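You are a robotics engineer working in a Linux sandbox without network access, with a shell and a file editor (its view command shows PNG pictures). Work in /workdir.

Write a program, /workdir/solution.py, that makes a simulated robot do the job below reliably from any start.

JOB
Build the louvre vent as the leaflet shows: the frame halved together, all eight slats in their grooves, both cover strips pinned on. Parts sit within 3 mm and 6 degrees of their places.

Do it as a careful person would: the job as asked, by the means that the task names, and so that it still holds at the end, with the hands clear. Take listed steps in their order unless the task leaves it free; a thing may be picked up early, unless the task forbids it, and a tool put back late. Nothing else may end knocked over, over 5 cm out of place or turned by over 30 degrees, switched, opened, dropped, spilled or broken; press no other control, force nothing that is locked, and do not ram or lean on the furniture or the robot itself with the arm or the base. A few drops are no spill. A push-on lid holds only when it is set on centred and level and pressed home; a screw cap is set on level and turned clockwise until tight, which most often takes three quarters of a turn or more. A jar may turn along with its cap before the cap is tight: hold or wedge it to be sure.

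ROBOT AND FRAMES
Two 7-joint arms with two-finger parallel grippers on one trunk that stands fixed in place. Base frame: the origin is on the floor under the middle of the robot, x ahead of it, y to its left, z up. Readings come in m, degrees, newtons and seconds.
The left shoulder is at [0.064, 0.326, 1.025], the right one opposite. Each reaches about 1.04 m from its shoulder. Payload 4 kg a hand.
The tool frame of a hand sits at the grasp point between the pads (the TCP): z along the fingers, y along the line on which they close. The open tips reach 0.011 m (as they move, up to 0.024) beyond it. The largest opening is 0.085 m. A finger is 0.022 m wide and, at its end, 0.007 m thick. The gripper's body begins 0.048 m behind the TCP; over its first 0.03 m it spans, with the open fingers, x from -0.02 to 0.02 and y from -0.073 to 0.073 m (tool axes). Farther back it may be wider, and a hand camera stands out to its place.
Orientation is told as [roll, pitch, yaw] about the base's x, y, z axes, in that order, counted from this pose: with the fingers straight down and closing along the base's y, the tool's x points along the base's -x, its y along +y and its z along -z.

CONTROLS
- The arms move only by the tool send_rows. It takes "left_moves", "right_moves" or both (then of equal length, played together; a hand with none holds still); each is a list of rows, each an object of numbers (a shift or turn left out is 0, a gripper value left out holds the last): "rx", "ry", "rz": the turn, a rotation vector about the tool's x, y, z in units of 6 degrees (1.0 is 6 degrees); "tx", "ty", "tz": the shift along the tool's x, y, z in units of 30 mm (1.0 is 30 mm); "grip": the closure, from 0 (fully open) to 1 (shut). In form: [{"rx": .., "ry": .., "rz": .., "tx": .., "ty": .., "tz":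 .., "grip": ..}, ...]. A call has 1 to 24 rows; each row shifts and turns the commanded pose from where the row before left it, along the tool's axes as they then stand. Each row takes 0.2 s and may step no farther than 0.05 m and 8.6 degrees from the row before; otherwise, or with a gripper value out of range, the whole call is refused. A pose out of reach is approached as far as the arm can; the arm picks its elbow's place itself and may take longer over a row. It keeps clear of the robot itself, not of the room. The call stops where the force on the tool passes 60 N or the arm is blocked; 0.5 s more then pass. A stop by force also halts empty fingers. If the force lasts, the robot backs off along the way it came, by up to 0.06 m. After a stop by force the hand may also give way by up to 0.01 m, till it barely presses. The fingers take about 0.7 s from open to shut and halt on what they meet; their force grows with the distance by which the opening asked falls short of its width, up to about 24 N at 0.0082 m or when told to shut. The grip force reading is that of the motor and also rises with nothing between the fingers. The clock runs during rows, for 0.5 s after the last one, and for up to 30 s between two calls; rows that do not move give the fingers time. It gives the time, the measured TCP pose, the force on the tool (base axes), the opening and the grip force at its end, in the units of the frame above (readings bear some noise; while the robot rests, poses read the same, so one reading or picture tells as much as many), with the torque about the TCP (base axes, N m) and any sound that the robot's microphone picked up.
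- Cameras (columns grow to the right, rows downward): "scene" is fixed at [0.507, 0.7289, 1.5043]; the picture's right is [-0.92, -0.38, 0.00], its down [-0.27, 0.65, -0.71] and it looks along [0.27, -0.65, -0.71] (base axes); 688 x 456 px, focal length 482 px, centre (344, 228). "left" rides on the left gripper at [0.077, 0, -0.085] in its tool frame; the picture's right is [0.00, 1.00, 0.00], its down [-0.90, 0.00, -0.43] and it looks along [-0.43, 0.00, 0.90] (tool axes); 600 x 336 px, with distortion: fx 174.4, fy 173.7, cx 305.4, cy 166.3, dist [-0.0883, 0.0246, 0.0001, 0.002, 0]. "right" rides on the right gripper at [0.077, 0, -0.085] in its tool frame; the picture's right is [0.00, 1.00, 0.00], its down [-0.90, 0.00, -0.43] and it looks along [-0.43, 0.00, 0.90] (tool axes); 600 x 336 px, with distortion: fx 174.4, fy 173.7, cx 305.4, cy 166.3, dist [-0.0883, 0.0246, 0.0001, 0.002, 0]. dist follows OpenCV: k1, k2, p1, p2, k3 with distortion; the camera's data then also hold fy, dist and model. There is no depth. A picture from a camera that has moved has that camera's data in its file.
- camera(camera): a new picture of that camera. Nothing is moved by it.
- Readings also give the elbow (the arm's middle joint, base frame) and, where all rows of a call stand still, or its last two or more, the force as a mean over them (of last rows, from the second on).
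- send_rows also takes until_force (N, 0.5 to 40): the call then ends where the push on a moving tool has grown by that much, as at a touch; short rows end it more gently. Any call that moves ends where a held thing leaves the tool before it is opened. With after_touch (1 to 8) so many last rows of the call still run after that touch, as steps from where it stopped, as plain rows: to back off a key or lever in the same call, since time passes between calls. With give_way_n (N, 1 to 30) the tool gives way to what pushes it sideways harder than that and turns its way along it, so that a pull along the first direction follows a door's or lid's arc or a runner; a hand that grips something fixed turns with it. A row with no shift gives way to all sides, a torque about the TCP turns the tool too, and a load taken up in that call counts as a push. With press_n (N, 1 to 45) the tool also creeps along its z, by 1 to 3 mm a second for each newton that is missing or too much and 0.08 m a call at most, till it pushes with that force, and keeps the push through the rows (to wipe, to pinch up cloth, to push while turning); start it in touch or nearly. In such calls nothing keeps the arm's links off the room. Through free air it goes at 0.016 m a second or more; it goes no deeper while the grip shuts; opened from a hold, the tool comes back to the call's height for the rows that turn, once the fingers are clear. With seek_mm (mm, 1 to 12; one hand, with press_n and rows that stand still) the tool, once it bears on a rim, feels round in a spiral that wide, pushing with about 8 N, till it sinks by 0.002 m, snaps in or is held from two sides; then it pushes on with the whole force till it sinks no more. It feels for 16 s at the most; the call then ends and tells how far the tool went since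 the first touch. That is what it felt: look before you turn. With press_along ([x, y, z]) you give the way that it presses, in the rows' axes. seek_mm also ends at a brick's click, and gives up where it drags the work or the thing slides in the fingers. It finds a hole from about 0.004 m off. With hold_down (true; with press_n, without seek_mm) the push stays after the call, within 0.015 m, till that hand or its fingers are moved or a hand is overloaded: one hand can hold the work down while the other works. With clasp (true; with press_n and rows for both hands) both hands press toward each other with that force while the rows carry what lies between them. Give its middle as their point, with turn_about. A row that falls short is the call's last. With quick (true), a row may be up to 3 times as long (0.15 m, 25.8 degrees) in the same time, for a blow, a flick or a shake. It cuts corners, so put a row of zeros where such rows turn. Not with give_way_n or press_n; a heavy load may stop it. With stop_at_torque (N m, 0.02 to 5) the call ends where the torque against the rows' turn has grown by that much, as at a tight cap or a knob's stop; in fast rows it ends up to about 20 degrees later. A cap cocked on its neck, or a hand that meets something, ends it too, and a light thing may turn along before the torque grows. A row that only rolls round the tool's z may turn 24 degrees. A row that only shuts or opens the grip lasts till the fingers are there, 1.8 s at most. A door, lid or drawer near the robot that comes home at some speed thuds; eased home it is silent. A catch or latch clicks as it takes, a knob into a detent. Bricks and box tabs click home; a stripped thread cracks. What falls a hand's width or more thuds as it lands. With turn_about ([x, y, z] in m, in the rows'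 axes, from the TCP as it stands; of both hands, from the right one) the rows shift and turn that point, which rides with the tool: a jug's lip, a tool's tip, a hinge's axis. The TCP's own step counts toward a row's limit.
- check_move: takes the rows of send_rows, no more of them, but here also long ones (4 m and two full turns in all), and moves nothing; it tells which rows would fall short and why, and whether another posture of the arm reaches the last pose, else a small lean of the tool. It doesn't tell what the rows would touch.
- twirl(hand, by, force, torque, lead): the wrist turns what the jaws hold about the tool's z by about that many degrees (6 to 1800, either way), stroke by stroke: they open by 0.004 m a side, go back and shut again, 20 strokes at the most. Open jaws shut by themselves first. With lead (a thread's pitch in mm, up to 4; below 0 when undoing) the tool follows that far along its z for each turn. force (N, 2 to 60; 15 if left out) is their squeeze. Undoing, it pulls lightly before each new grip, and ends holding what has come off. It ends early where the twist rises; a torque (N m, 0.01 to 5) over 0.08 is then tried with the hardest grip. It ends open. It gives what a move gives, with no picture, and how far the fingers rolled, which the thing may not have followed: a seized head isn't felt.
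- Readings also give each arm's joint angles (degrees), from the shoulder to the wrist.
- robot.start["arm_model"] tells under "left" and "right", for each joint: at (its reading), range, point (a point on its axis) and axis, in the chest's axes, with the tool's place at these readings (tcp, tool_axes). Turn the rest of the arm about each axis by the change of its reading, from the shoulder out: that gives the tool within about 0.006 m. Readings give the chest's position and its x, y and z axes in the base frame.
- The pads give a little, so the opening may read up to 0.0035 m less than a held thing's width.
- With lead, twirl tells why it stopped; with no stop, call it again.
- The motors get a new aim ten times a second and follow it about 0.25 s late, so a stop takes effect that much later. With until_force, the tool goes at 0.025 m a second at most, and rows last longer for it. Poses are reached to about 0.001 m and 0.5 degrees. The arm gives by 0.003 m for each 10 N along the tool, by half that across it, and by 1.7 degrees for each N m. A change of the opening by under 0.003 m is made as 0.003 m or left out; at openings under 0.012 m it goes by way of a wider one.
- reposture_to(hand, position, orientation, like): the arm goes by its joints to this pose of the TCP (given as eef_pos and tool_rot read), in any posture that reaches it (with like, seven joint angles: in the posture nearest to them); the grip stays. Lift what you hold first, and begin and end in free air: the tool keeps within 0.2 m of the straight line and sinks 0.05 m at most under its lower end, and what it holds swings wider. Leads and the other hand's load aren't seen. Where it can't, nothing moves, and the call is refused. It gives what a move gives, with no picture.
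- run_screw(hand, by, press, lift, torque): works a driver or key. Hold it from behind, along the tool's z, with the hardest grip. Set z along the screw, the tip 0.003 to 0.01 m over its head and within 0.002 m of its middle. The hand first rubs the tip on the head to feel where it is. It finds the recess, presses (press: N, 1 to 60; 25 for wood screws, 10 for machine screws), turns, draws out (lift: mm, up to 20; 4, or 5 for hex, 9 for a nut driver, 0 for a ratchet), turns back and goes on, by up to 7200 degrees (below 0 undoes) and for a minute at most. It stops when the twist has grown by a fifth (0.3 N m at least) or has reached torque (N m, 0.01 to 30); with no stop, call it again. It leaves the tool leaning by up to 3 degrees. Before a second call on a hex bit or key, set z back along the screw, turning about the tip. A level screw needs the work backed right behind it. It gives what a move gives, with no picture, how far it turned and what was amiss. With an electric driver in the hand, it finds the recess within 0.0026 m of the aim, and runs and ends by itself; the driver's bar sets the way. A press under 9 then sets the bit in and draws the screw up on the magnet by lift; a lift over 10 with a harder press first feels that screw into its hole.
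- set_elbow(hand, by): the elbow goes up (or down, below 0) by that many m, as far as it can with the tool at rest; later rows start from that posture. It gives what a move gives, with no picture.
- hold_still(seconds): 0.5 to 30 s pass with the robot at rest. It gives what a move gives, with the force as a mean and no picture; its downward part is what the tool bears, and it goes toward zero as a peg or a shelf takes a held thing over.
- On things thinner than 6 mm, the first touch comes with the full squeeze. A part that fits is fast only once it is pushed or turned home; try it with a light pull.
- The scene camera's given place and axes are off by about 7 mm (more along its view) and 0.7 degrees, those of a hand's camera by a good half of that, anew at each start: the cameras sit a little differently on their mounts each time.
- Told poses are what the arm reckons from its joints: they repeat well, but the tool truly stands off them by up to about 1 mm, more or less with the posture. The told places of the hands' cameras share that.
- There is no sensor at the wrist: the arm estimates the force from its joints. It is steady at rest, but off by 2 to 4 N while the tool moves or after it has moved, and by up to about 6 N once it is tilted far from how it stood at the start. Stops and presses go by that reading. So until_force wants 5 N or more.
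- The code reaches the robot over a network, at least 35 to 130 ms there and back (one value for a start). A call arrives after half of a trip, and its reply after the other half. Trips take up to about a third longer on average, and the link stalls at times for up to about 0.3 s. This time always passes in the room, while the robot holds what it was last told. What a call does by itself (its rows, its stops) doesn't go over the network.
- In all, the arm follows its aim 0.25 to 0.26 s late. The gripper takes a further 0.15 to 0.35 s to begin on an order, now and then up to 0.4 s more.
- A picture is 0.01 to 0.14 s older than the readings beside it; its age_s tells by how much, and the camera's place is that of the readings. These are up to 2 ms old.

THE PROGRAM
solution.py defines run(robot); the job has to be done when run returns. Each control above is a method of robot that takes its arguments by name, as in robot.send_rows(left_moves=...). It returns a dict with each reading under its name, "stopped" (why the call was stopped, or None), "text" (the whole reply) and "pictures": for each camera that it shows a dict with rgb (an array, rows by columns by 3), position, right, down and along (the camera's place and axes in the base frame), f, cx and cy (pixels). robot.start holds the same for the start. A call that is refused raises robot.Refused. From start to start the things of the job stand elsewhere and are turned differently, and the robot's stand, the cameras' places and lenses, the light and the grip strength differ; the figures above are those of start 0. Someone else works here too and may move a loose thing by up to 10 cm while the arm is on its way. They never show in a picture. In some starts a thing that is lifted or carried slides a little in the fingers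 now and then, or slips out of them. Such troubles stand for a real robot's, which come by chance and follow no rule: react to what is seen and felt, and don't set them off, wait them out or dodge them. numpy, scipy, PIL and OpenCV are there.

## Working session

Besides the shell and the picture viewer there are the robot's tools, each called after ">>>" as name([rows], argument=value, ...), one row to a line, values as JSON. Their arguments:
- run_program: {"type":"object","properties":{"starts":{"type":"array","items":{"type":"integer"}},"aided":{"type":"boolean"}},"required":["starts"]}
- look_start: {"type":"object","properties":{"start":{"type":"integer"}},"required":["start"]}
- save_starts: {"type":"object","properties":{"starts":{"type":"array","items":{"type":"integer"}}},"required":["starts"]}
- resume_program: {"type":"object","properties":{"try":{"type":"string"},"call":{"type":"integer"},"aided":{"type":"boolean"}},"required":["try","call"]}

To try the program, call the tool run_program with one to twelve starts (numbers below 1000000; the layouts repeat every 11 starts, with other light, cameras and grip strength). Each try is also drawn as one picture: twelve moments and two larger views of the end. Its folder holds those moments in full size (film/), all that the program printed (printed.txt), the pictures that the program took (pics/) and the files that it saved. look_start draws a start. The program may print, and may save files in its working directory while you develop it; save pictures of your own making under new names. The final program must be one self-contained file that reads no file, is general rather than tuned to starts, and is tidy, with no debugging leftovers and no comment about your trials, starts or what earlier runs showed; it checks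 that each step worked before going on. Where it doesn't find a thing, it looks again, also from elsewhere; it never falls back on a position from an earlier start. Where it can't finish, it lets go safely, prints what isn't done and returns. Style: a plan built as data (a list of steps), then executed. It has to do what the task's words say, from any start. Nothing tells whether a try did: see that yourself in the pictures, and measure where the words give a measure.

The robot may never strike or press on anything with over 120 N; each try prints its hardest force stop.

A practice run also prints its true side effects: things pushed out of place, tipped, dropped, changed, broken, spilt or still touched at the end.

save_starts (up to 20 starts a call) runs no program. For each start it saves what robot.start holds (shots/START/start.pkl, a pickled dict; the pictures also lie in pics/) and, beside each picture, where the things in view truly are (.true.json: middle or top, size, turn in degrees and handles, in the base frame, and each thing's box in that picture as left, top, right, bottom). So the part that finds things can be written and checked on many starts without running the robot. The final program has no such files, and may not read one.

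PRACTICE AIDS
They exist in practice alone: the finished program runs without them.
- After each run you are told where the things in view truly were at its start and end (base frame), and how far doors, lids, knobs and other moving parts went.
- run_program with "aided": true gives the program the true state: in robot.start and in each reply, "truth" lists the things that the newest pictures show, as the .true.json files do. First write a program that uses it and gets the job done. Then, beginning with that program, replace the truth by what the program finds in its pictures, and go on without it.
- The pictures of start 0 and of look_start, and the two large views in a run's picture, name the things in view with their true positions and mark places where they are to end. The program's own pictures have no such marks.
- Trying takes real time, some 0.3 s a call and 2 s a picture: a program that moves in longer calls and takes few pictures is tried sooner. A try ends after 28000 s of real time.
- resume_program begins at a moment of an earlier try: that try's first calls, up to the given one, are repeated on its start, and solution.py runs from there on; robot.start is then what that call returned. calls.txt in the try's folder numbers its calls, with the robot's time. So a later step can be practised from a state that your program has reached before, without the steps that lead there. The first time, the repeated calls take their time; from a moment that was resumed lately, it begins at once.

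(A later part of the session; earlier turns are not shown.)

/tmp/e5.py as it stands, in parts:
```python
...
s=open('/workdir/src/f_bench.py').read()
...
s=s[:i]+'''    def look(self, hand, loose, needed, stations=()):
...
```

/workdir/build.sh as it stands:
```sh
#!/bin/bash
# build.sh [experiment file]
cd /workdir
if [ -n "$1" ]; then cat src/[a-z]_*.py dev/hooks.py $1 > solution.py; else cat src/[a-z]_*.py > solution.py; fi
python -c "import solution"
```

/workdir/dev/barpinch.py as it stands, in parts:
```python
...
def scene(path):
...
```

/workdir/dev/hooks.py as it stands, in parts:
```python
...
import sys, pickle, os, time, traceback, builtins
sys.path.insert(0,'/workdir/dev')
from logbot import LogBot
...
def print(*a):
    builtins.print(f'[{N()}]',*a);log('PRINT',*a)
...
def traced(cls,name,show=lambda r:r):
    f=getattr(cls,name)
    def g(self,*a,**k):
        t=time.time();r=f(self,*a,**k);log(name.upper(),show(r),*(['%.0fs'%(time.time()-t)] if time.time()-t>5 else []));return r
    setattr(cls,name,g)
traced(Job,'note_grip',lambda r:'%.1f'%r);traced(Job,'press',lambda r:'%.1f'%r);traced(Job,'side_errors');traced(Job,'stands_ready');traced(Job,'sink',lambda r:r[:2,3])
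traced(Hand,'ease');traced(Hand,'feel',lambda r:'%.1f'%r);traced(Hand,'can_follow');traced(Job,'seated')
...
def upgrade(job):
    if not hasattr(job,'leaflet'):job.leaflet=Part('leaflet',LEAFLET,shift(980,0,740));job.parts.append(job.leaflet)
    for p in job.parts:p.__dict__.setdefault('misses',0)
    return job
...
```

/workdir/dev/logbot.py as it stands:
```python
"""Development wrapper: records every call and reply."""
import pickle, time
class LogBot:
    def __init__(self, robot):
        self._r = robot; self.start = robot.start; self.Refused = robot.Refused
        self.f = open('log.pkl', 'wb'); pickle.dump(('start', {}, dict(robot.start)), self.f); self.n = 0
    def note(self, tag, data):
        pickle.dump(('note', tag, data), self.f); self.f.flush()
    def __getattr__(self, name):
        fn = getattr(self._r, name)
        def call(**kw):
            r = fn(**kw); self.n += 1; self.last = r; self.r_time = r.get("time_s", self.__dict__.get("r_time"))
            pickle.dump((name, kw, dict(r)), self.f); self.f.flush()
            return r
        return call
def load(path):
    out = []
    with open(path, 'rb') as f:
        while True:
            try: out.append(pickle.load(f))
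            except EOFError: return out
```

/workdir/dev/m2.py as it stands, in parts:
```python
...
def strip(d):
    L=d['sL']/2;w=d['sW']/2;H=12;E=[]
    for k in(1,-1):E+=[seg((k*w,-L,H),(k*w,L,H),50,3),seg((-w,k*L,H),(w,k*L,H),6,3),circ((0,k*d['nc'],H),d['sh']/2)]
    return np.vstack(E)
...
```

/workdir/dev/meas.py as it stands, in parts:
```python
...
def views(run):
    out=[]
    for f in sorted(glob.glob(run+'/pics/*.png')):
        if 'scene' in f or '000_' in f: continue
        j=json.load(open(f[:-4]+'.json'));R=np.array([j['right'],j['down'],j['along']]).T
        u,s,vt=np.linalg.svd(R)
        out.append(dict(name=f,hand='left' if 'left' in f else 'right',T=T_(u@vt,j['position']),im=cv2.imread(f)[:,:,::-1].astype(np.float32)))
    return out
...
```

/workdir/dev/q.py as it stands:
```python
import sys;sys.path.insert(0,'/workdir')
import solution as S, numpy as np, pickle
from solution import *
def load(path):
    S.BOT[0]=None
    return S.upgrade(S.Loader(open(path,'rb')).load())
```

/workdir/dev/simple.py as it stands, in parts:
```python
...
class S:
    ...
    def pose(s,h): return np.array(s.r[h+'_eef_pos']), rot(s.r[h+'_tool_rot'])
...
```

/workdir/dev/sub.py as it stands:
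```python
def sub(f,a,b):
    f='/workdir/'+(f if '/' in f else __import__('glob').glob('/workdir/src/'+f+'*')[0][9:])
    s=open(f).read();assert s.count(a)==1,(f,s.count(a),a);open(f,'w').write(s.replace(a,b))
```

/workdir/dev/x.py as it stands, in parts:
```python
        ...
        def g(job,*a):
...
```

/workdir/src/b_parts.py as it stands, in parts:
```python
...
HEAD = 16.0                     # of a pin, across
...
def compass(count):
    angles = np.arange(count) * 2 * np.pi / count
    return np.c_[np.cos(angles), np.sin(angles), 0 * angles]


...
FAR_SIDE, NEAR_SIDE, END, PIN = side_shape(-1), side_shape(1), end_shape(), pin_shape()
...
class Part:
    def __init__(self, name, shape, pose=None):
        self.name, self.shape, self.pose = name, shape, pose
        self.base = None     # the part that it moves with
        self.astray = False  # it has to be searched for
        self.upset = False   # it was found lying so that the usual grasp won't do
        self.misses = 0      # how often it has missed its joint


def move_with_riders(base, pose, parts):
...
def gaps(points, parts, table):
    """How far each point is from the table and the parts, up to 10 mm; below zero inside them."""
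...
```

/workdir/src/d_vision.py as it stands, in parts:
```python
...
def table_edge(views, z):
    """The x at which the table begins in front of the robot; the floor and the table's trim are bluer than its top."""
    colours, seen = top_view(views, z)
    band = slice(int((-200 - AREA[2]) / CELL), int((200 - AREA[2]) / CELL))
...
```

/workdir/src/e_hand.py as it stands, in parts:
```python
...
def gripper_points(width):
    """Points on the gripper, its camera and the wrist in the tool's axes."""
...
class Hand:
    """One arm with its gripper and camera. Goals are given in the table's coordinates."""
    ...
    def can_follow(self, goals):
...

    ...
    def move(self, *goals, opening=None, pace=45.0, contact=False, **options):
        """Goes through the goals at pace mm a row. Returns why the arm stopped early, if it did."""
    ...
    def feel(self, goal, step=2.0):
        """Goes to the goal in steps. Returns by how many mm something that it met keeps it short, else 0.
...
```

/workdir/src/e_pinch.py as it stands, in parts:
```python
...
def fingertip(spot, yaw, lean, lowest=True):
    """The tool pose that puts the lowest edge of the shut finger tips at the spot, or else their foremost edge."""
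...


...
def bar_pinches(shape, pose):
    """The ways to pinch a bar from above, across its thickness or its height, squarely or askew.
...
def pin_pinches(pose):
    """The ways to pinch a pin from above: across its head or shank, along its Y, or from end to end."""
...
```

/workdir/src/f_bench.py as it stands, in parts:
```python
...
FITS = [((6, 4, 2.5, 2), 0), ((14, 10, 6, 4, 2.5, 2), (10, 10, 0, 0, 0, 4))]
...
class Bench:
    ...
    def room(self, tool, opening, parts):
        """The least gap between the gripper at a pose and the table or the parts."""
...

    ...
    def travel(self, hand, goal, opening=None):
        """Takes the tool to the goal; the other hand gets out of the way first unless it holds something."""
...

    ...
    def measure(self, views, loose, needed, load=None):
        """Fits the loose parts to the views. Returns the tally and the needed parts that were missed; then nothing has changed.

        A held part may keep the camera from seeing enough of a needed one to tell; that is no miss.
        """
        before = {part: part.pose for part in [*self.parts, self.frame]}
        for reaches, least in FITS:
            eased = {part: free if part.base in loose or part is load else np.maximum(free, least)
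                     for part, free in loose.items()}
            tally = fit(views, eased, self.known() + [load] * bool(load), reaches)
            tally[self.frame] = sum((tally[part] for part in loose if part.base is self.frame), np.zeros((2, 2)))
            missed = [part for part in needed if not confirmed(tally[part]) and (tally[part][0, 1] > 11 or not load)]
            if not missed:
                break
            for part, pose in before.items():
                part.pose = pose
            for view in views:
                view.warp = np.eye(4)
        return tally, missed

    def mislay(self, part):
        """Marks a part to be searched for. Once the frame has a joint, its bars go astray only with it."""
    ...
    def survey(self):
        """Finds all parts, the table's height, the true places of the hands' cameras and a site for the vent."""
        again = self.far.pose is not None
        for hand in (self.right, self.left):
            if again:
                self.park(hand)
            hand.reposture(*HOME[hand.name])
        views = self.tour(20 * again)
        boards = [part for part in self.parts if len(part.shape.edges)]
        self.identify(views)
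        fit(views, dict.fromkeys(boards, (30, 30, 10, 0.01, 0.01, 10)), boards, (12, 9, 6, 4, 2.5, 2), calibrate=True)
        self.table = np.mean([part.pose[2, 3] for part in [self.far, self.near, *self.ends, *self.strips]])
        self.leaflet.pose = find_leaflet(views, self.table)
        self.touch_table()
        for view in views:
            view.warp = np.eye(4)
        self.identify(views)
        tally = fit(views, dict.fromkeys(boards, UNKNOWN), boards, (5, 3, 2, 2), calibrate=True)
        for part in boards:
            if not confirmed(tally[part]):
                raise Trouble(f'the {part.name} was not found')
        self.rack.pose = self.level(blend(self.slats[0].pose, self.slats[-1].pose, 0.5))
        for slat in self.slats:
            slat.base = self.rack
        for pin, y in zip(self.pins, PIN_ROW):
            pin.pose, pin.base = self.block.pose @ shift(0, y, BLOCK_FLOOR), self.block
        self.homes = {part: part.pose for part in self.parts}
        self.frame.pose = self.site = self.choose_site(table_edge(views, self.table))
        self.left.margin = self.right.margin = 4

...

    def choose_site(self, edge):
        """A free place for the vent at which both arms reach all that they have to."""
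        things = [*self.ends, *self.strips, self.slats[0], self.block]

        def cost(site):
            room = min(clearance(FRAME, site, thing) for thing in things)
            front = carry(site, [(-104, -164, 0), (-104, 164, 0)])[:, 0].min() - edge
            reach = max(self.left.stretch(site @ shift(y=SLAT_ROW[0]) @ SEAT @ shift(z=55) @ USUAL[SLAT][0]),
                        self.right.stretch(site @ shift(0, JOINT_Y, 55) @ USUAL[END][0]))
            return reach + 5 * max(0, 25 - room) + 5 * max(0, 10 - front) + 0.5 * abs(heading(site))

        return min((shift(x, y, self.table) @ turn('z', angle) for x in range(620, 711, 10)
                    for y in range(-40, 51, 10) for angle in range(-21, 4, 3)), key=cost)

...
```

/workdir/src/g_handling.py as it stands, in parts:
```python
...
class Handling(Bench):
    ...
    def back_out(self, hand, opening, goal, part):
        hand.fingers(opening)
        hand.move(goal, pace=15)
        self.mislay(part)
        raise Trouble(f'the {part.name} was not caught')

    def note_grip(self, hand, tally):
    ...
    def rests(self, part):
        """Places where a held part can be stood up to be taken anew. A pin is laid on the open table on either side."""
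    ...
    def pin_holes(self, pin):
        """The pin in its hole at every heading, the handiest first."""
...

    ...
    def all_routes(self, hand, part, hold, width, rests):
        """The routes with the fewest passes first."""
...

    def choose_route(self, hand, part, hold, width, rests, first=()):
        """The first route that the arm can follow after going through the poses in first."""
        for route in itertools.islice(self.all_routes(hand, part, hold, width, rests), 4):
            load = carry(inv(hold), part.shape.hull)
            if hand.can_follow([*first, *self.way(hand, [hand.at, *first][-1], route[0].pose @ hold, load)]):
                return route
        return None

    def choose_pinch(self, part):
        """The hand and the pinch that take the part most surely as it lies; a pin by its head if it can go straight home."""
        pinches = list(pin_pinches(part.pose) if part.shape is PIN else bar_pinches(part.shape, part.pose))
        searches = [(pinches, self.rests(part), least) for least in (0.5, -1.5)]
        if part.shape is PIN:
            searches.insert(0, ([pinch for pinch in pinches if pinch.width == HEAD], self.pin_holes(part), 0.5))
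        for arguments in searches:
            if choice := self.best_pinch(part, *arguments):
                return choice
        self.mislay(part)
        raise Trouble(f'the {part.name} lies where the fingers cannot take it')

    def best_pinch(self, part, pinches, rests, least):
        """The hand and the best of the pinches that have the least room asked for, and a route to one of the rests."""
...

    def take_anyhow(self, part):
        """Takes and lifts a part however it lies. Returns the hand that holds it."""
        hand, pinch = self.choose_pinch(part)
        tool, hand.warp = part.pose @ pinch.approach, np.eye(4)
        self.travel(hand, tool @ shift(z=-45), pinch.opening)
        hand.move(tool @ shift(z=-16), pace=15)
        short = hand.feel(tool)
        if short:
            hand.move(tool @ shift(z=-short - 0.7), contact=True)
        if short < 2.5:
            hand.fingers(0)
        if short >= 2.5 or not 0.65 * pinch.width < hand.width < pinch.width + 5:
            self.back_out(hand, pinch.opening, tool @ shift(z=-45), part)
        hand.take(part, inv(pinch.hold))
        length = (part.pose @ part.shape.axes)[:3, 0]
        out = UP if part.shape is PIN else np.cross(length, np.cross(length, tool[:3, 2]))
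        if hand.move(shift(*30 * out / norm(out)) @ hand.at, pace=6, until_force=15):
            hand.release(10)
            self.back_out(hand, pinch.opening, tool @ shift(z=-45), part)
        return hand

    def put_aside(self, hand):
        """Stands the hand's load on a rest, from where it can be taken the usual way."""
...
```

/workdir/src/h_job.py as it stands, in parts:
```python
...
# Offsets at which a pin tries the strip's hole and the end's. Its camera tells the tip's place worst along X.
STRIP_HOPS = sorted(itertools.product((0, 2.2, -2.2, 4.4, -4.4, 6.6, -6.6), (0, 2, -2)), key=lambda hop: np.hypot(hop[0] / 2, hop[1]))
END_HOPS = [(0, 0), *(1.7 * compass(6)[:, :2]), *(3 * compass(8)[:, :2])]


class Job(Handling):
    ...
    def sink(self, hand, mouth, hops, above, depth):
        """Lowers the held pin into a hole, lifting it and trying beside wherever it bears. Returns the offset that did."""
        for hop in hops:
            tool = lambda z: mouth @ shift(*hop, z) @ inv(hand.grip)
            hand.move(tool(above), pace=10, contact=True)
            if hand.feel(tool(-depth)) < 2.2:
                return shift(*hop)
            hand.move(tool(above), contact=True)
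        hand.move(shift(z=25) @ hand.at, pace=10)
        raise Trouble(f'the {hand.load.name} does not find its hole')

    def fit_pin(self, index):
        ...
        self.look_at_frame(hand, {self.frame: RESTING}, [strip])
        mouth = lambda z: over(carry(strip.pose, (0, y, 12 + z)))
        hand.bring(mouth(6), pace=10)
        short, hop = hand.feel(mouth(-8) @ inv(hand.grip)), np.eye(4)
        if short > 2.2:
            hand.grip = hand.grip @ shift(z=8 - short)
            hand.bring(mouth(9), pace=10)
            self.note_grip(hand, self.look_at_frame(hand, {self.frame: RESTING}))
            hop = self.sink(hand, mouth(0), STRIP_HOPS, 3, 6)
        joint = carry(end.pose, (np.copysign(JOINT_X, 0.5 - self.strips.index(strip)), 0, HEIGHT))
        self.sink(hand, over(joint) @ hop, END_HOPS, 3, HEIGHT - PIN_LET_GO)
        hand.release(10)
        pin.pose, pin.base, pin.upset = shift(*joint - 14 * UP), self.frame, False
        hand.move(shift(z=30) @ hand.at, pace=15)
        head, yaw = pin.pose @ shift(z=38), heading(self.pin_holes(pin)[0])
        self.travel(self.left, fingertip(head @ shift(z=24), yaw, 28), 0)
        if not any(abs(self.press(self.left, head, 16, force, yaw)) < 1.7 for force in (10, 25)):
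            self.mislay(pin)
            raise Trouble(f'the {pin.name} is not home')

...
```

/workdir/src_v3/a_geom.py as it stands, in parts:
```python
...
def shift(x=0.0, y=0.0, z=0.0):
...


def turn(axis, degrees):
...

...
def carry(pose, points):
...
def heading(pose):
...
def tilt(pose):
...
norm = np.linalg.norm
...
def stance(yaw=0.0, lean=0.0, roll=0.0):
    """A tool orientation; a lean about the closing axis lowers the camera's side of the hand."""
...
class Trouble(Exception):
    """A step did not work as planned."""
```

```bash
cd /workdir && W=190 ./lg 035_start40 326 432 all | grep -v "^\[[0-9]*\]        \(far\|near\|end\|frame\)" | awk '!/  move/ || /\[(33[0-9]|38[0-4]|37[0-9]|41[0-6])\]/' | cut -c1-190 | head -90
```

```text
[326] fit right 2 warp [-0.01  0.08  0.22 -0.06  0.01 -0.02] ((6, 4, 2.5, 2),)
[326] SIDE_ERRORS [ 0.32 -0.29]
[326] ==== squaring the louvre
[326] ---- begin cover strip 1
[328] fit right 1 warp [ 0.02 -0.    0.1  -0.02  0.    0.  ] ((6, 4, 2.5, 2),)
[328]        cover strip 1  [ 0.88 -0.   -0.   -0.    0.   -0.04] [[99, 99], [11, 11]]  TRUE [-1.1  1.3  0.3]
[330]   move right [ 709.  -338.1  767.9] err [ 0.13 -0.41 -0.11] F [-2.  -1.1  0.2] w 40.0 st 525 
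[332]   move right [729.   11.8 824.3] err [-0.09  0.24  0.43] F [ 1.2 -0.1  0.1] w 25.9 st 695 
[333] fit right 1 warp [ 0.   -0.    0.09 -0.05 -0.01  0.  ] ((6, 4, 2.5, 2),)
[333]        cover strip 1 HELD [ 0.55  0.   -0.53 -0.29  0.1  -0.21] [[40, 42], [0, 0]]  TRUE [-0.   0.5  1.4]
[333] NOTE_GRIP 1.8
[334]   move right [728.8  10.9 815.1] err [-0.45 -0.5   0.2 ] F [0.  0.1 0.1] w 25.9 st 693 
[335]   move right [729.5  11.9 812.2] err [0.25 0.51 1.  ] F [-0.5  0.9  1.7] w 25.9 st 694 
[337]   move right [728.9  11.6 861.9] err [-0.36  0.16  0.7 ] F [ 0.  -1.5 -0.1] w 40.0 st 700 
[338] fit right 1 warp [-0.01 -0.01  0.12 -0.05  0.03  0.  ] ((6, 4, 2.5, 2),)
[338]        cover strip 1  [ 0.09 -0.01  0.   -0.   -0.   -0.14] [[94, 98], [11, 11]]  TRUE [-0.   0.4  0.3]
[338] PRINT cover strip 1: the holes of the cover strip 1 are not over those of the frame
[338] ---- begin cover strip 1
[339]   move right [729.3  12.6 866.8] err [-0.25  0.72 -0.21] F [-2.1 -0.6  1.3] w 40.0 st 702 
[340] fit right 1 warp [ 0.   -0.    0.06  0.02  0.    0.  ] ((6, 4, 2.5, 2),)
[340]        cover strip 1  [-0.01  0.01 -0.    0.   -0.   -0.03] [[95, 98], [11, 11]]  TRUE [-0.   0.4  0.3]
[345] fit right 1 warp [ 0.01  0.   -0.02 -0.09  0.01  0.  ] ((6, 4, 2.5, 2),)
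[345]        cover strip 1 HELD [ 0.56  0.   -0.99  0.33  0.1  -0.11] [[41, 42], [0, 0]]  TRUE [0.2 0.8 1.8]
[345] NOTE_GRIP 0.9
[350] fit right 1 warp [-0.01  0.   -0.04 -0.02  0.01  0.  ] ((6, 4, 2.5, 2),)
[350]        cover strip 1  [ 0.38 -0.2   0.   -0.   -0.    0.41] [[95, 97], [11, 11]]  TRUE [0.2 0.2 0.3]
[350] ==== cover strip 1
[350] ---- begin cover strip 2
[352] fit right 1 warp [ 0.02  0.    0.09 -0.05  0.    0.  ] ((6, 4, 2.5, 2),)
[352]        cover strip 2  [ 0.85 -0.24 -0.   -0.    0.   -0.1 ] [[98, 98], [11, 11]]  TRUE [-0.6  1.1  0.3]
[357] INJECTED DROP [ 646. -148.  837.]
[358] PRINT cover strip 2: the cover strip 2 slipped out of the fingers
[368] fit right 5 warp [-0.04 -0.26  0.38 -0.    0.03 -0.  ] ()
[368] SEARCH 5 80000 share 0.66 [ 685.98 -182.59  746.06] tilt 6 8s TRUE [ 0.3  1.  -0. ]
[371]   move right [ 698.  -108.9  892.7] err [ 0.45 -0.41  0.67] F [-0.8 -1.9  0.2] w 0.0 st 708 
[373]   move right [ 713.2 -268.5  893. ] err [-0.45 -0.99  0.33] F [ 0.9 -0.6  1.4] w 0.0 st 628 
[375]   move right [ 668.5 -181.7  893.1] err [0.17 0.03 0.69] F [-2.2 -1.6 -0.3] w 0.0 st 638 
[377]   move right [ 670.2 -285.8  885.6] err [ 0.48 -0.66  0.56] F [-1.6 -0.5  1.6] w 0.0 st 592 
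[378] fit right 5 warp [ 0.11 -0.19  0.27 -0.    0.07  0.02] ()
[378] SEARCH 5 30000 share 0.65 [ 684.16 -183.1   746.27] tilt 177 6s TRUE [-0.4  0.7  0.3]
[378] STANDS_READY True
[378] ---- begin cover strip 2
[379]   move right [ 667.9 -197.1  823.1] err [ 0.44  0.08 -0.01] F [-0.2 -1.1  0.7] w 40.0 st 519 
[380] fit right 1 warp [ 0.   -0.01  0.11 -0.05 -0.    0.  ] ((6, 4, 2.5, 2),)
[380]        cover strip 2  [ 0.15  0.36 -0.   -0.    0.   -0.12] [[99, 99], [11, 11]]  TRUE [0.  0.3 0.3]
[381]   move right [ 668.  -197.5  798.4] err [ 0.18 -0.41  0.38] F [-0.9 -1.6  0.3] w 40.0 st 516 
[382]   move right [ 667.9 -197.2  767.4] err [ 0.09 -0.1  -0.62] F [-0.4 -2.4  0.8] w 40.0 st 513 
[384] PRINT cover strip 2: the cover strip 2 slipped out of the fingers
[394] fit right 5 warp [ 0.05 -0.21  0.3  -0.    0.05  0.  ] ()
[394] SEARCH 5 80000 share 0.67 [ 685.93 -187.56  746.  ] tilt 175 8s TRUE [-0.4 -0.2  0. ]
[404] fit right 5 warp [ 0.01 -0.27  0.27  0.01  0.06 -0.03] ()
[404] SEARCH 5 30000 share 0.66 [ 684.97 -188.16  746.26] tilt 4 6s TRUE [ 0.5  0.9 -0.3]
[404] STANDS_READY True
[404] ---- begin cover strip 2
[406] fit right 1 warp [ 0.   -0.    0.11 -0.05 -0.    0.  ] ((6, 4, 2.5, 2),)
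[406]        cover strip 2  [ 0.15 -0.01 -0.   -0.    0.   -0.16] [[99, 99], [11, 11]]  TRUE [-0.1  0.9  0.3]
[410]   move right [569.1  30.2 823.8] err [-0.24 -0.25 -0.19] F [-1.1 -1.4  0.1] w 25.9 st 553 
[411] fit right 1 warp [ 0.02  0.02  0.05 -0.02  0.02  0.  ] ((6, 4, 2.5, 2),)
[411]        cover strip 1  [ 0.29 -1.02  0.   -0.   -0.    0.13] [[84, 84], [3, 3]]  TRUE [0.4 1.5 0.3]
[411]        cover strip 2 HELD [ 0.58  0.01 -2.18  0.31  0.11  0.09] [[39, 42], [0, 0]]  TRUE [-0.1  0.8  3.6] BIG at [0.572, 0.052, 0.803] yaw 84.0 tilt 0
[411] NOTE_GRIP 1.4
[412]   move right [571.   29.3 814.9] err [ 0.7   0.04 -0.18] F [ 0.1 -1.7 -0.1] w 25.9 st 553 
[413]   move right [571.   29.4 812. ] err [0.7  0.14 0.62] F [-0.6 -1.   1.9] w 25.9 st 553 
[415]   move right [570.5  29.2 861.5] err [ 0.21 -0.08  0.12] F [-1.3  0.4  0.7] w 40.0 st 561 
[416] fit right 1 warp [-0.01  0.02 -0.15  0.06  0.09  0.  ] ((6, 4, 2.5, 2),)
[416]        cover strip 1  [-0.17 -0.45  0.    0.   -0.   -0.01] [[85, 85], [11, 11]]  TRUE [0.6 1.9 0.3]
[416]        cover strip 2  [ 0.2  -0.63 -0.    0.   -0.    0.09] [[94, 97], [11, 11]]  TRUE [0.4 1.2 0.3]
[416] PRINT cover strip 2: the holes of the cover strip 2 are not over those of the frame
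[416] ---- begin cover strip 2
[418] fit right 1 warp [ 0.   -0.02  0.1   0.    0.   -0.  ] ((6, 4, 2.5, 2),)
[418]        cover strip 2  [ 0.08  0.73 -0.   -0.   -0.   -0.  ] [[98, 99], [11, 11]]  TRUE [0.4 0.5 0.3]
[423] fit right 1 warp [ 0.01  0.   -0.13  0.01  0.04  0.  ] ((6, 4, 2.5, 2),)
[423]        cover strip 1  [ 0.76 -0.2   0.   -0.   -0.   -0.02] [[81, 81], [3, 3]]  TRUE [-0.2  2.1  0.3]
[423]        cover strip 2 HELD [ 0.57  0.01 -2.7   0.63  0.11  0.01] [[38, 42], [0, 0]]  TRUE [0.  1.3 3.4] BIG at [0.573, 0.051, 0.802] yaw 84.0 tilt 0
[423] NOTE_GRIP 1.1
[428] fit right 1 warp [-0.    0.01 -0.18  0.09  0.11  0.  ] ((6, 4, 2.5, 2),)
[428]        cover strip 1  [-0.63  0.1   0.    0.   -0.   -0.02] [[85, 85], [11, 11]]  TRUE [0.5 1.  0.3]
[428]        cover strip 2  [ 0.13 -0.46 -0.    0.   -0.   -0.05] [[92, 97], [11, 11]]  TRUE [0.4 1.9 0.3]
[428] ==== cover strip 2
[428] ---- begin pin 1
[431] fit left 1 warp [-0.    0.16 -0.13 -0.02  0.02  0.02] ((6, 4, 2.5, 2),)
[431]        pin block  [-0.13 -0.18  0.    0.    0.   -0.11] [[38, 39], [13, 14]]  
```

```bash
cd /workdir && cat > dev/tallies.py <<'EOF'
import re,glob,sys,collections,numpy as np
R=collections.defaultdict(list)
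for f in sorted(glob.glob('runs/03[0-9]_start*/dev.txt')):
    step='';nv=0;wide=False
    for l in open(f):
        if '---- begin' in l:step=re.sub(r' \d','',l.split('begin')[1].strip())
        m=re.match(r'\[(\d+)\] fit (\w+) (\d)',l)
        if m:nv=int(m[3]);wide='14, 10' in l
        m=re.match(r'\[(\d+)\]\s+(far side|near side)\s+(HELD)?\s*\[.*?\] \[\[(\d+), (\d+)\], \[(\d+), (\d+)\]\]',l)
        if m and not m[3]:
            a,b,c,d=map(int,m.groups()[3:]);R[step,nv,'BIG' in l].append((a/max(b,1),c/max(d,1),b,d,f[5:16],m[1]))
for k,v in sorted(R.items()):
    v=[x for x in v if x[2]>30 and x[3]>15]
    if v:A=np.array([x[:2] for x in v]);print(k,len(v),'long',np.percentile(A[:,0],[0,5,50,100]).round(2),'cross',np.percentile(A[:,1],[0,5,50,100]).round(2),min(v,key=lambda x:x[1])[2:])
EOF
python dev/tallies.py
```

```text
('checking the slats', 2, False) 20 long [0.99 1.   1.   1.  ] cross [0.53 0.54 0.62 0.84] (175, 93, '035_start40', '315')
('cover strip', 1, False) 20 long [0.9  0.92 0.99 1.  ] cross [0.41 0.45 0.59 0.82] (104, 49, '035_start40', '345')
('end', 1, False) 40 long [0.95 0.97 0.99 1.  ] cross [0.77 0.81 0.97 1.  ] (112, 52, '034_start33', '87')
('end', 1, True) 6 long [0.69 0.76 0.98 0.99] cross [0.63 0.69 0.86 0.86] (78, 38, '035_start43', '93')
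('end', 2, False) 75 long [0.99 1.   1.   1.  ] cross [0.88 0.9  0.99 1.  ] (178, 93, '033_start28', '115')
('end', 2, True) 7 long [0.82 0.82 0.83 0.84] cross [0.56 0.56 0.6  0.61] (172, 93, '035_start43', '159')
('far side', 1, False) 35 long [0.91 0.93 1.   1.  ] cross [0.89 0.97 1.   1.  ] (117, 53, '035_start40', '46')
('near side', 1, False) 58 long [0.97 0.99 1.   1.  ] cross [0.71 0.87 0.98 1.  ] (95, 42, '033_start31', '106')
('near side', 1, True) 7 long [0.01 0.01 0.01 0.77] cross [0.   0.   0.   0.69] (118, 55, '034_start34', '58')
('slat', 1, False) 240 long [0.81 0.84 1.   1.  ] cross [0.49 0.57 0.74 0.98] (67, 39, '033_start28', '260')
('slat', 2, False) 20 long [0.99 0.99 1.   1.  ] cross [0.81 0.82 0.86 0.95] (175, 90, '034_start38', '429')
('squaring the frame', 2, False) 20 long [1. 1. 1. 1.] cross [0.81 0.83 0.9  0.95] (175, 93, '035_start40', '163')
('squaring the louvre', 2, False) 24 long [0.99 0.99 1.   1.  ] cross [0.54 0.55 0.65 0.89] (174, 93, '035_start40', '326')
```

```bash
cd /workdir && grep -H "lies where\|not caught" runs/034_start*/printed.txt | cut -c1-120 | head -40; ls runs/034_start*/case*.pose
```

```text
runs/034_start34/printed.txt:[445] pin 1: the pin 1 lies where the fingers cannot take it
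runs/034_start34/printed.txt:[455] pin 1: the pin 1 lies where the fingers cannot take it
runs/034_start34/printed.txt:[473] GIVING UP pin 1 the pin 1 was not caught
runs/034_start34/printed.txt:[688] pin 4: the pin 4 was not caught
runs/034_start36/printed.txt:[403] pin 1: the pin 1 lies where the fingers cannot take it
runs/034_start36/printed.txt:[413] pin 1: the pin 1 lies where the fingers cannot take it
runs/034_start36/printed.txt:[423] GIVING UP pin 1 the pin 1 lies where the fingers cannot take it
runs/034_start38/printed.txt:[593] pin 1: the pin 1 lies where the fingers cannot take it
runs/034_start38/printed.txt:[604] pin 1: the pin 1 lies where the fingers cannot take it
runs/034_start38/printed.txt:[614] GIVING UP pin 1 the pin 1 lies where the fingers cannot take it
runs/034_start38/printed.txt:[655] pin 2: the pin 2 was not caught
runs/034_start38/printed.txt:[666] pin 2: the pin 2 lies where the fingers cannot take it
runs/034_start38/printed.txt:[676] GIVING UP pin 2 the pin 2 lies where the fingers cannot take it
runs/034_start33/case0526_80000.pkl.pose
runs/034_start34/case0455_80000.pkl.pose
runs/034_start36/case0413_80000.pkl.pose
runs/034_start38/case0604_80000.pkl.pose
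```

```bash
cd /workdir && for c in 034_start34/case0455 034_start36/case0413 034_start38/case0604 034_start38/case0666; do (python dev/pinch.py runs/${c}_80000.pkl > /tmp/p_$(basename $c).txt 2>&1 &) ; done; python dev/case.py runs/034_start34/case0455_80000.pkl runs/034_start36/case0413_80000.pkl runs/034_start38/case0604_80000.pkl runs/034_start38/case0666_80000.pkl; sleep 45; cat /tmp/p_case*.txt | cut -c1-200; python -c "
import cv2;im=cv2.imread('v/a.png');h=im.shape[0]//8
import numpy as np
cv2.imwrite('v/a.png',np.vstack([im[2*i*h:(2*i+1)*h] for i in range(4)]))"
```

```text
[0] 4_start34/case0455_80000.pkl share 0.69 [676.57 265.04 748.48] tilt 77 34s TRUE [-46.   96.1 -28.8] BIG at [0.589, 0.329, 0.769] yaw -78.0 tilt 0
[0] 4_start36/case0413_80000.pkl share 0.44 [679.29 124.48 768.62] tilt 47 25s TRUE [  94.2 -161.5 -136.4] BIG at [0.623, 0.349, 0.769] yaw -76.0 tilt 0
[0] 4_start38/case0604_80000.pkl share 0.38 [657.3   11.14 785.51] tilt 128 14s TRUE [-141.9 -150.7 -173.7] BIG at [0.575, 0.268, 0.769] yaw -82.0 tilt 0
[0] 4_start38/case0666_80000.pkl share 0.39 [657.4    8.36 786.  ] tilt 142 10s TRUE [ 231.   -65.1 -130.7] BIG at [0.574, 0.268, 0.769] yaw -82.0 tilt 0
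[0] runs/034_start36/case0413_80000.pkl pin 1 10000 [18.62 78.15 37.94] [-0.21 -0.7   0.69]
[0]    16 5494 best room -0.4 0 13
[0]    7.5 320 best room -3.8 0 0
[0]    38 808 best room -3.9 0 0
[0]   -> right -0.6 16.0 22 tilt 133 room -0.2 57s
[0] runs/034_start34/case0455_80000.pkl pin 1 7800 [-26.49 231.75  11.64] [-0.15 -0.96  0.22]
[0]    16 2082 best room -0.8 0 1
[0]    7.5 1040 best room -4.5 0 0
[0]    38 1120 best room -0.9 0 4
[0]   -> left -1.4 38 44 tilt 161 room -1.1 42s
[0] runs/034_start38/case0604_80000.pkl pin 1 10560 [-55.95 -11.15  37.57] [-0.01 -0.79 -0.61]
[0]    16 160 best room -6.0 0 0
[0]    7.5 5600 best room 2.8 76 216
[0]    38 976 best room -1.6 0 0
[0]   -> left 3.8 7.5 14 tilt 128 room 1.8 21s
[0] 4_start38/case0666_80000.pkl share 0.39 [657.4    8.36 786.  ] tilt 142 34s TRUE [ 231.   -65.1 -130.7] BIG at [0.574, 0.268, 0.769] yaw -82.0 tilt 0
[0] runs/034_start38/case0666_80000.pkl pin 2 9120 [-55.42 -11.44  35.71] [-0.   -0.61 -0.79]
[0]    7.5 5432 best room 5.2 316 626
[0]    38 320 best room -3.7 0 0
[0]   -> left 3.8 7.5 14 tilt 142 room 3.1 8s
```

View /workdir/v/a.png

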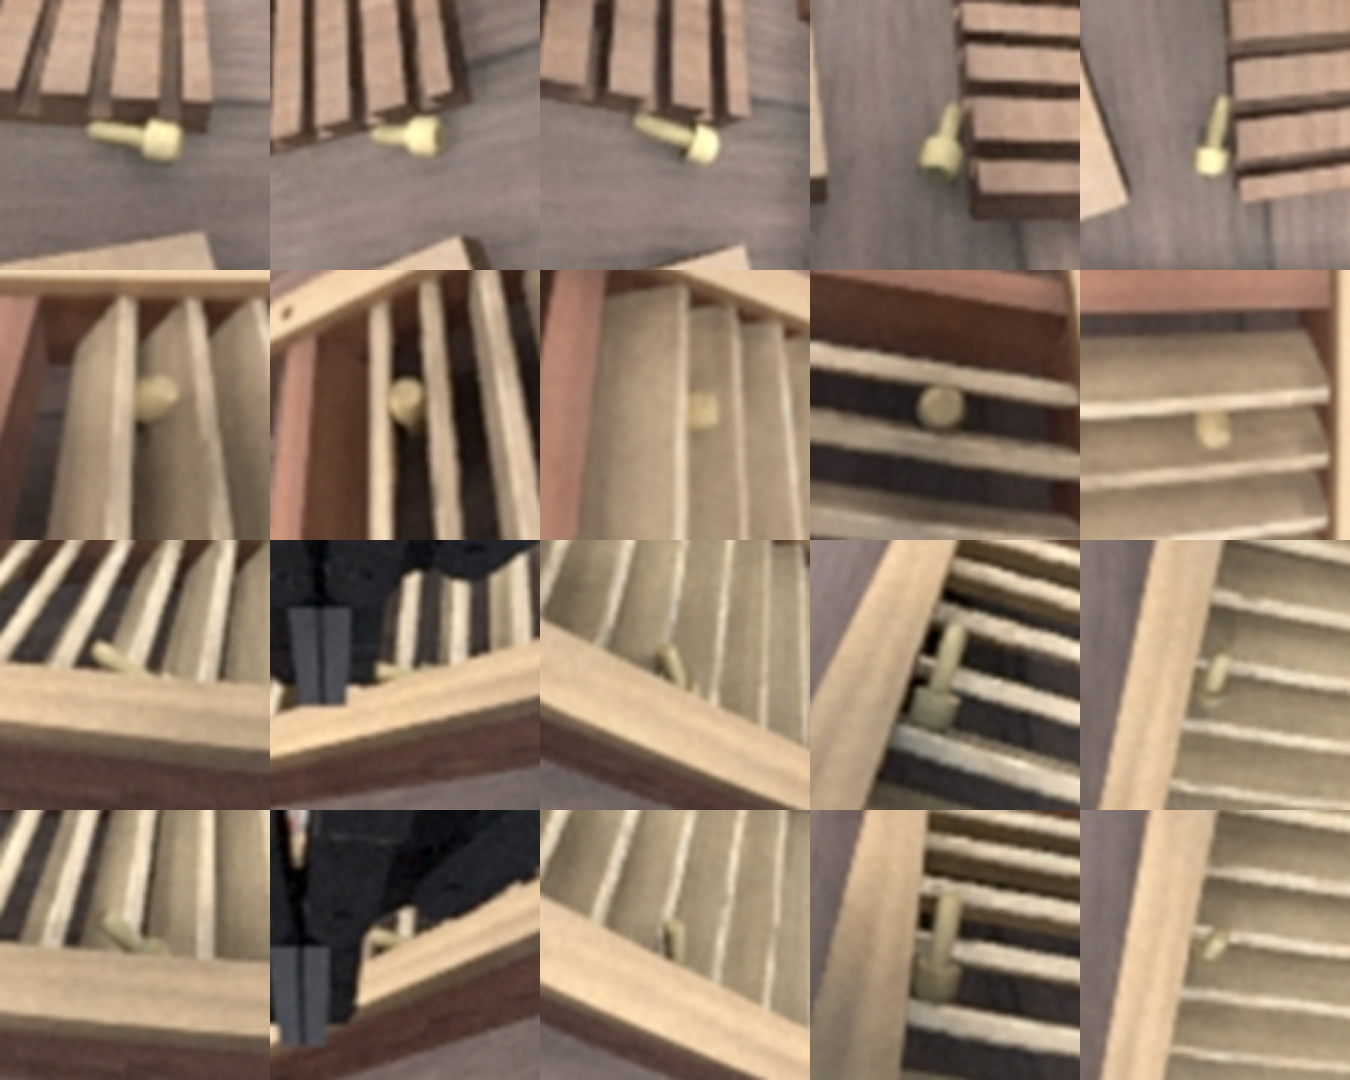

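```bash
cd /workdir && cp -r src src_v4 && cat dev/sub.py && cat > /tmp/e.py <<'EOF'
import sys;sys.path.insert(0,'/workdir/dev')
from sub import sub
sub('f_','''        """Fits the loose parts to the views. Returns the tally and the needed parts that were missed; then nothing has changed.

        A held part may keep the camera from seeing enough of a needed one to tell; that is no miss.
        """
        before = {part: part.pose for part in [*self.parts, self.frame]}
        for reaches, least in FITS:
''','''        """Fits the loose parts to the views. Returns the tally and the needed parts that were missed.

        After a miss all poses are as before. It is no miss if the load hides too much of a part to tell.
        A side is not fitted widely, since its grooves repeat and it could settle a groove off.
        """
        before = {part: part.pose for part in [*self.parts, self.frame]}
        for reaches, least in FITS[:1] if self.far in needed or self.near in needed else FITS:
''')
sub('f_','''        self.frame.pose = self.site = self.choose_site(table_edge(views, self.table))
''','''        self.edge = table_edge(views, self.table)
        self.frame.pose = self.site = self.choose_site()
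''')
sub('f_','def choose_site(self, edge):','def choose_site(self):')
sub('f_','.min() - edge\n','.min() - self.edge\n')
sub('g_','''        searches = [(pinches, self.rests(part), least) for least in (0.5, -1.5)]
        if part.shape is PIN:
            searches.insert(0, ([pinch for pinch in pinches if pinch.width == HEAD], self.pin_holes(part), 0.5))
        for arguments in searches:
            if choice := self.best_pinch(part, *arguments):
                return choice
        self.mislay(part)
        raise Trouble(f'the {part.name} lies where the fingers cannot take it')
''','''        by_head = [pinch for pinch in pinches if part.shape is PIN and pinch.width == HEAD]
        choice = by_head and self.best_pinch(part, by_head, self.pin_holes(part), 0.5)
        choice = choice or self.best_pinch(part, pinches, self.rests(part), 0.5)
        if (not choice or part.fumbles % 3 == 2) and self.drag(part, pinches):
            self.mislay(part)
            raise Trouble(f'the {part.name} had to be drawn into the open')
        choice = choice or self.best_pinch(part, pinches, self.rests(part), -1.5)
        if not choice:
            self.mislay(part)
            raise Trouble(f'the {part.name} lies where the fingers cannot take it')
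        return choice
''')
sub('g_','''    def take_anyhow(self, part):
''','''    def drag(self, part, pinches):
        """Draws a part under the shut finger tips to where it can be pinched. Returns whether there was a way to."""
        start, middle, known = part.pose, part.pose @ part.shape.axes, self.known(part)
        skin = carry(start, part.shape.skin[:, :3])
        if part.shape is PIN and skin[:, 2].min() > self.table + 5:  # it could be pushed through the louvre
            return False
        tightest = lambda path: min(gaps(carry(step, skin), known, self.table).min() for step in path)
        for distance, way in itertools.product((25, 50, 80, 110), carry(turn('z', heading(middle)), compass(12))):
            path = [shift(*share * distance * way) for share in np.linspace(0, 1, 8)]
            if (path[-1] @ middle)[0, 3] < self.edge + 40 or tightest(path) < min(tightest(path[:1]), 0) - 1.5:
                continue
            part.pose = path[-1] @ start
            freed = self.best_pinch(part, pinches[::13], self.rests(part), 3)
            part.pose = start
            spots = sorted(skin, key=lambda spot: 0.3 * norm((spot - middle[:3, 3] - 5 * way)[:2]) - spot[2])
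            for hand, tool in self.touches(part, spots[:30], path) if freed else ():
                hand.warp, part.fumbles = np.eye(4), 0
                self.travel(hand, shift(z=30) @ tool, 0)
                hand.move(shift(z=8) @ tool, pace=15)
                hand.feel(shift(z=-7) @ tool)
                hand.move(path[-1] @ hand.at, pace=4, until_force=15, contact=True)
                hand.move(shift(z=30) @ hand.at, pace=15)
                part.pose = path[-1] @ start
                return True
        return False

    def touches(self, part, spots, path):
        """The hands and tool poses that can press on a part at one of the spots and follow it along the path."""
        known = self.known(part)
        for spot, lean, yaw, hand in itertools.product(spots, (0, 20, -20, 40), range(0, 360, 30), self.hands):
            tool = fingertip(shift(*spot), yaw, lean)
            above = shift(z=30) @ tool
            if (all(map(hand.reaches, (above, tool, path[-1] @ above))) and self.room(shift(z=2) @ tool, 0, [part]) > 0
                    and all(self.room(step @ tool, 0, known) > 2.5 for step in path)
                    and hand.can_follow([*self.way(hand, hand.at, tool), path[-1] @ tool])):
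                yield hand, tool

    def take_anyhow(self, part):
''')
sub('g_','''        hand.move(goal, pace=15)
        self.mislay(part)
''','''        hand.move(goal, pace=15)
        part.fumbles += 1
        self.mislay(part)
''')
sub('b_','''        self.misses = 0      # how often it has missed its joint
''','''        self.misses = 0      # how often it has missed its joint
        self.fumbles = 0     # how often the fingers have failed to catch it
''')
EOF
python /tmp/e.py; sed -i "s/    for p in job.parts:p.__dict__.setdefault('misses',0)/    for p in job.parts:p.__dict__.setdefault('misses',0);p.__dict__.setdefault('fumbles',0)\n    job.__dict__.setdefault('edge',518)/" dev/hooks.py; grep -n "fumbles" dev/hooks.py
```

```text
def sub(f,a,b):
    f='/workdir/'+(f if '/' in f else __import__('glob').glob('/workdir/src/'+f+'*')[0][9:])
    s=open(f).read();assert s.count(a)==1,(f,s.count(a),a);open(f,'w').write(s.replace(a,b))
102:    for p in job.parts:p.__dict__.setdefault('misses',0);p.__dict__.setdefault('fumbles',0)
```

```bash
cd /workdir && cat > /tmp/e.py <<'EOF'
import sys;sys.path.insert(0,'/workdir/dev')
from sub import sub
sub('h_','''        """Lowers the held pin into a hole, lifting it and trying beside wherever it bears. Returns the offset that did."""
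''','''        """Lowers the held pin into a hole, trying beside wherever it bears. Returns the offset that did, or None."""
''')
sub('h_','''        hand.move(shift(z=25) @ hand.at, pace=10)
        raise Trouble(f'the {hand.load.name} does not find its hole')
''','''        return None
''')
sub('h_','''            hop = self.sink(hand, mouth(0), STRIP_HOPS, 3, 6)
''','''            hop = self.sink(hand, mouth(0), STRIP_HOPS, 3, 6)
        if hop is None:
            hand.move(shift(z=25) @ hand.at, pace=10)
            pin.misses += 1
            if pin.upset or pin.misses > 1:
                self.put_aside(hand)
            raise Trouble(f'the {pin.name} does not find its hole')
''')
sub('h_','''END_HOPS = [(0, 0), *(1.7 * compass(6)[:, :2]), *(3 * compass(8)[:, :2])]
''','''END_HOPS = [(0, 0), *(1.7 * compass(6)[:, :2]), *(3 * compass(8)[:, :2]), (0, 0)]
''')
sub('h_','''STRIP_HOPS = sorted(itertools.product((0, 2.2, -2.2, 4.4, -4.4, 6.6, -6.6), (0, 2, -2)), key=lambda hop: np.hypot(hop[0] / 2, hop[1]))
''','''STRIP_HOPS = sorted(itertools.product((0, 2.2, -2.2, 4.4, -4.4, 6.6, -6.6), (0, 2, -2)),
                    key=lambda hop: np.hypot(hop[0] / 2, hop[1]))
''')
sub('dev/hooks.py',"traced(Job,'sink',lambda r:r[:2,3])","traced(Job,'sink',lambda r:r if r is None else r[:2,3]);traced(Job,'drag')")
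EOF
python /tmp/e.py; ./build.sh dev/x.py; cat > dev/dragtest.py <<'EOF'
import sys;sys.path.insert(0,'/workdir/dev')
from barpinch import *
def mv(s,*g,**k):
    s.aim=s.pose=g[-1];print('    move',s.name,g[-1][:3,3],'tilt %.0f'%tilt(g[-1]),'yaw %.0f'%s.yaw(g[-1]),k)
S.Hand.move=mv;S.Hand.feel=lambda s,g:mv(s,g)
for path in sys.argv[1:]:
    job,part=scene(path);t=time.time();a=(part.pose@part.shape.axes)[:3,3]
    P=list(pin_pinches(part.pose) if part.shape is PIN else bar_pinches(part.shape,part.pose))
    print(path,part.name,a,job.drag(part,P),(part.pose@part.shape.axes)[:3,3]-a,'%.0fs'%(time.time()-t))
EOF
python dev/dragtest.py runs/035_start41/case0238_80000.pkl runs/035_start41/case0214_80000.pkl runs/035_start39/case0065_80000.pkl runs/034_start34/case0455_80000.pkl
```

```text
[0]     move left [721.9  175.86 830.32] tilt 180 yaw 240 {'opening': 0, 'pace': 45}
[0]     move left [721.9  175.86 808.32] tilt 180 yaw 240 {'pace': 15}
[0]     move left [721.9  175.86 793.32] tilt 180 yaw 240 {}
[0]     move left [673.83 189.61 793.32] tilt 180 yaw 240 {'pace': 4, 'until_force': 15, 'contact': True}
[0]     move left [673.83 189.61 823.32] tilt 180 yaw 240 {'pace': 15}
[0] runs/035_start41/case0238_80000.pkl slat 2 [719.43 176.76 757.9 ] True [-48.07  13.75   0.  ] 1s
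[0] 5_start41/case0214_80000.pkl share 0.50 [719.07 178.28 760.94] tilt 158 7s TRUE [-1.  -0.4  0.8]
[0]     move left [727.67 179.75 835.91] tilt 180 yaw 210 {'opening': 0, 'pace': 45}
[0]     move left [727.67 179.75 813.91] tilt 180 yaw 210 {'pace': 15}
[0]     move left [727.67 179.75 798.91] tilt 180 yaw 210 {}
[0]     move left [678.64 189.5  798.91] tilt 180 yaw 210 {'pace': 4, 'until_force': 15, 'contact': True}
[0]     move left [678.64 189.5  828.91] tilt 180 yaw 210 {'pace': 15}
[0] runs/035_start41/case0214_80000.pkl slat 2 [719.07 178.28 760.94] True [-49.04   9.76   0.  ] 1s
[0] runs/035_start39/case0065_80000.pkl far side [812.92   6.73 749.74] False [0. 0. 0.] 9s
[0]     move right [ 480. -400. 1020.] tilt 180 yaw -60 {'opening': None, 'pace': 45}
[0]     move left [673.91 256.68 814.46] tilt 160 yaw 210 {'opening': 0, 'pace': 45}
[0]     move left [673.91 256.68 792.46] tilt 160 yaw 210 {'pace': 15}
[0]     move left [673.91 256.68 777.46] tilt 160 yaw 210 {}
[0]     move left [668.65 281.12 777.46] tilt 160 yaw 210 {'pace': 4, 'until_force': 15, 'contact': True}
[0]     move left [668.65 281.12 807.46] tilt 160 yaw 210 {'pace': 15}
[0] runs/034_start34/case0455_80000.pkl pin 1 [676.57 265.04 748.48] True [-5.26 24.44  0.  ] 1s
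```

```bash
cd /workdir && cat > /tmp/t.py <<'EOF'
import sys;sys.path.insert(0,'/workdir/dev')
from barpinch import *
job,part=scene('runs/035_start39/case0065_80000.pkl');start=part.pose
P=list(bar_pinches(part.shape,part.pose))
print(job.site[:3,3],[r[:3,3] for r in job.rests(part)], start[:3,:3])
for d in (50,80,110,150):
    part.pose=shift(-d)@start;known=job.known()
    ok=[(h,p) for p in P[::13] for h in job.hands if h.reaches(part.pose@p.approach)]
    roomy=[(h,p) for h,p in ok if job.room(part.pose@p.approach,p.opening,known)>3]
    t=time.time()
    routed=[(h,p) for h,p in roomy[::5] if next(job.all_routes(h,part,p.hold,p.width,job.rests(part)),None)]
    print(d,len(ok),len(roomy),len(routed),time.time()-t)
EOF
python /tmp/t.py
```

```text
[0] [660.    20.   739.68] [array([739.02,   7.49, 739.68]), array([859.39,   5.25, 739.68])] [[ 0.04 -0.09 -1.  ]
 [-0.   -1.    0.09]
 [-1.    0.   -0.04]]
[0] 50 174 9 0 0.04987072944641113
[0] 80 204 24 0 0.13195514678955078
[0] 110 230 37 0 0.1919267177581787
[0] 150 267 52 0 0.2608211040496826
```

```bash
cd /workdir && cat > /tmp/e.py <<'EOF'
import sys;sys.path.insert(0,'/workdir/dev')
from sub import sub
sub('g_','''            for x in sorted(held_at + np.array([-48, 48]), key=abs):
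                taking = facing @ shift(x, 0, deep / 2 - min(14, 0.45 * deep)) @ stance(0, 22) @ shift(z=-24)
                apart = KDTree(carry(giving, gripper_points(round(width) + 20))).query(carry(taking, gripper_points(50)))[0].min()
                if abs(x) < length / 2 - 14 and taker.reaches(taking) and apart > 8:
''','''            giver = KDTree(carry(giving, gripper_points(round(width) + 20)))
            for lean, x in itertools.product((22, -22), sorted(held_at + np.array([-48, 48]), key=abs)):
                taking = facing @ shift(x, 0, deep / 2 - min(14, 0.45 * deep)) @ stance(0, lean) @ shift(z=-24)
                if (abs(x) < length / 2 - 14 and taker.reaches(taking)
                        and giver.query(carry(taking, gripper_points(50)))[0].min() > 8):
''')
sub('g_','''        for spot, lean, yaw, hand in itertools.product(spots, (0, 20, -20, 40), range(0, 360, 30), self.hands):
            tool = fingertip(shift(*spot), yaw, lean)
''','''        for spot, lean, yaw, hand in itertools.product(spots, (0, 20, -20, 40), range(-30, 240, 30), self.hands):
            tool = fingertip(shift(*spot), hand.side * yaw, lean)
''')
EOF
python /tmp/e.py; ./build.sh dev/x.py; python /tmp/t.py; python dev/dragtest.py runs/035_start41/case0238_80000.pkl  runs/035_start39/case0065_80000.pkl;python dev/barpinch.py runs/035_start39/case0065_80000.pkl | tail -1
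```

```text
[0] [660.    20.   739.68] [array([739.02,   7.49, 739.68]), array([859.39,   5.25, 739.68])] [[ 0.04 -0.09 -1.  ]
 [-0.   -1.    0.09]
 [-1.    0.   -0.04]]
[0] 50 174 9 0 0.05074787139892578
[0] 80 204 24 0 0.15586614608764648
[0] 110 230 37 0 0.22099709510803223
[0] 150 267 52 0 0.3226287364959717
[0]     move left [735.67 169.04 830.34] tilt 180 yaw 210 {'opening': 0, 'pace': 45}
[0]     move left [735.67 169.04 808.34] tilt 180 yaw 210 {'pace': 15}
[0]     move left [735.67 169.04 793.34] tilt 180 yaw 210 {}
[0]     move left [687.6  182.79 793.34] tilt 180 yaw 210 {'pace': 4, 'until_force': 15, 'contact': True}
[0]     move left [687.6  182.79 823.34] tilt 180 yaw 210 {'pace': 15}
[0] runs/035_start41/case0238_80000.pkl slat 2 [719.43 176.76 757.9 ] True [-48.07  13.75   0.  ] 2s
[0] runs/035_start39/case0065_80000.pkl far side [812.92   6.73 749.74] False [0. 0. 0.] 9s
[0]    the far side lies where the fingers cannot take it 17.057976961135864
```

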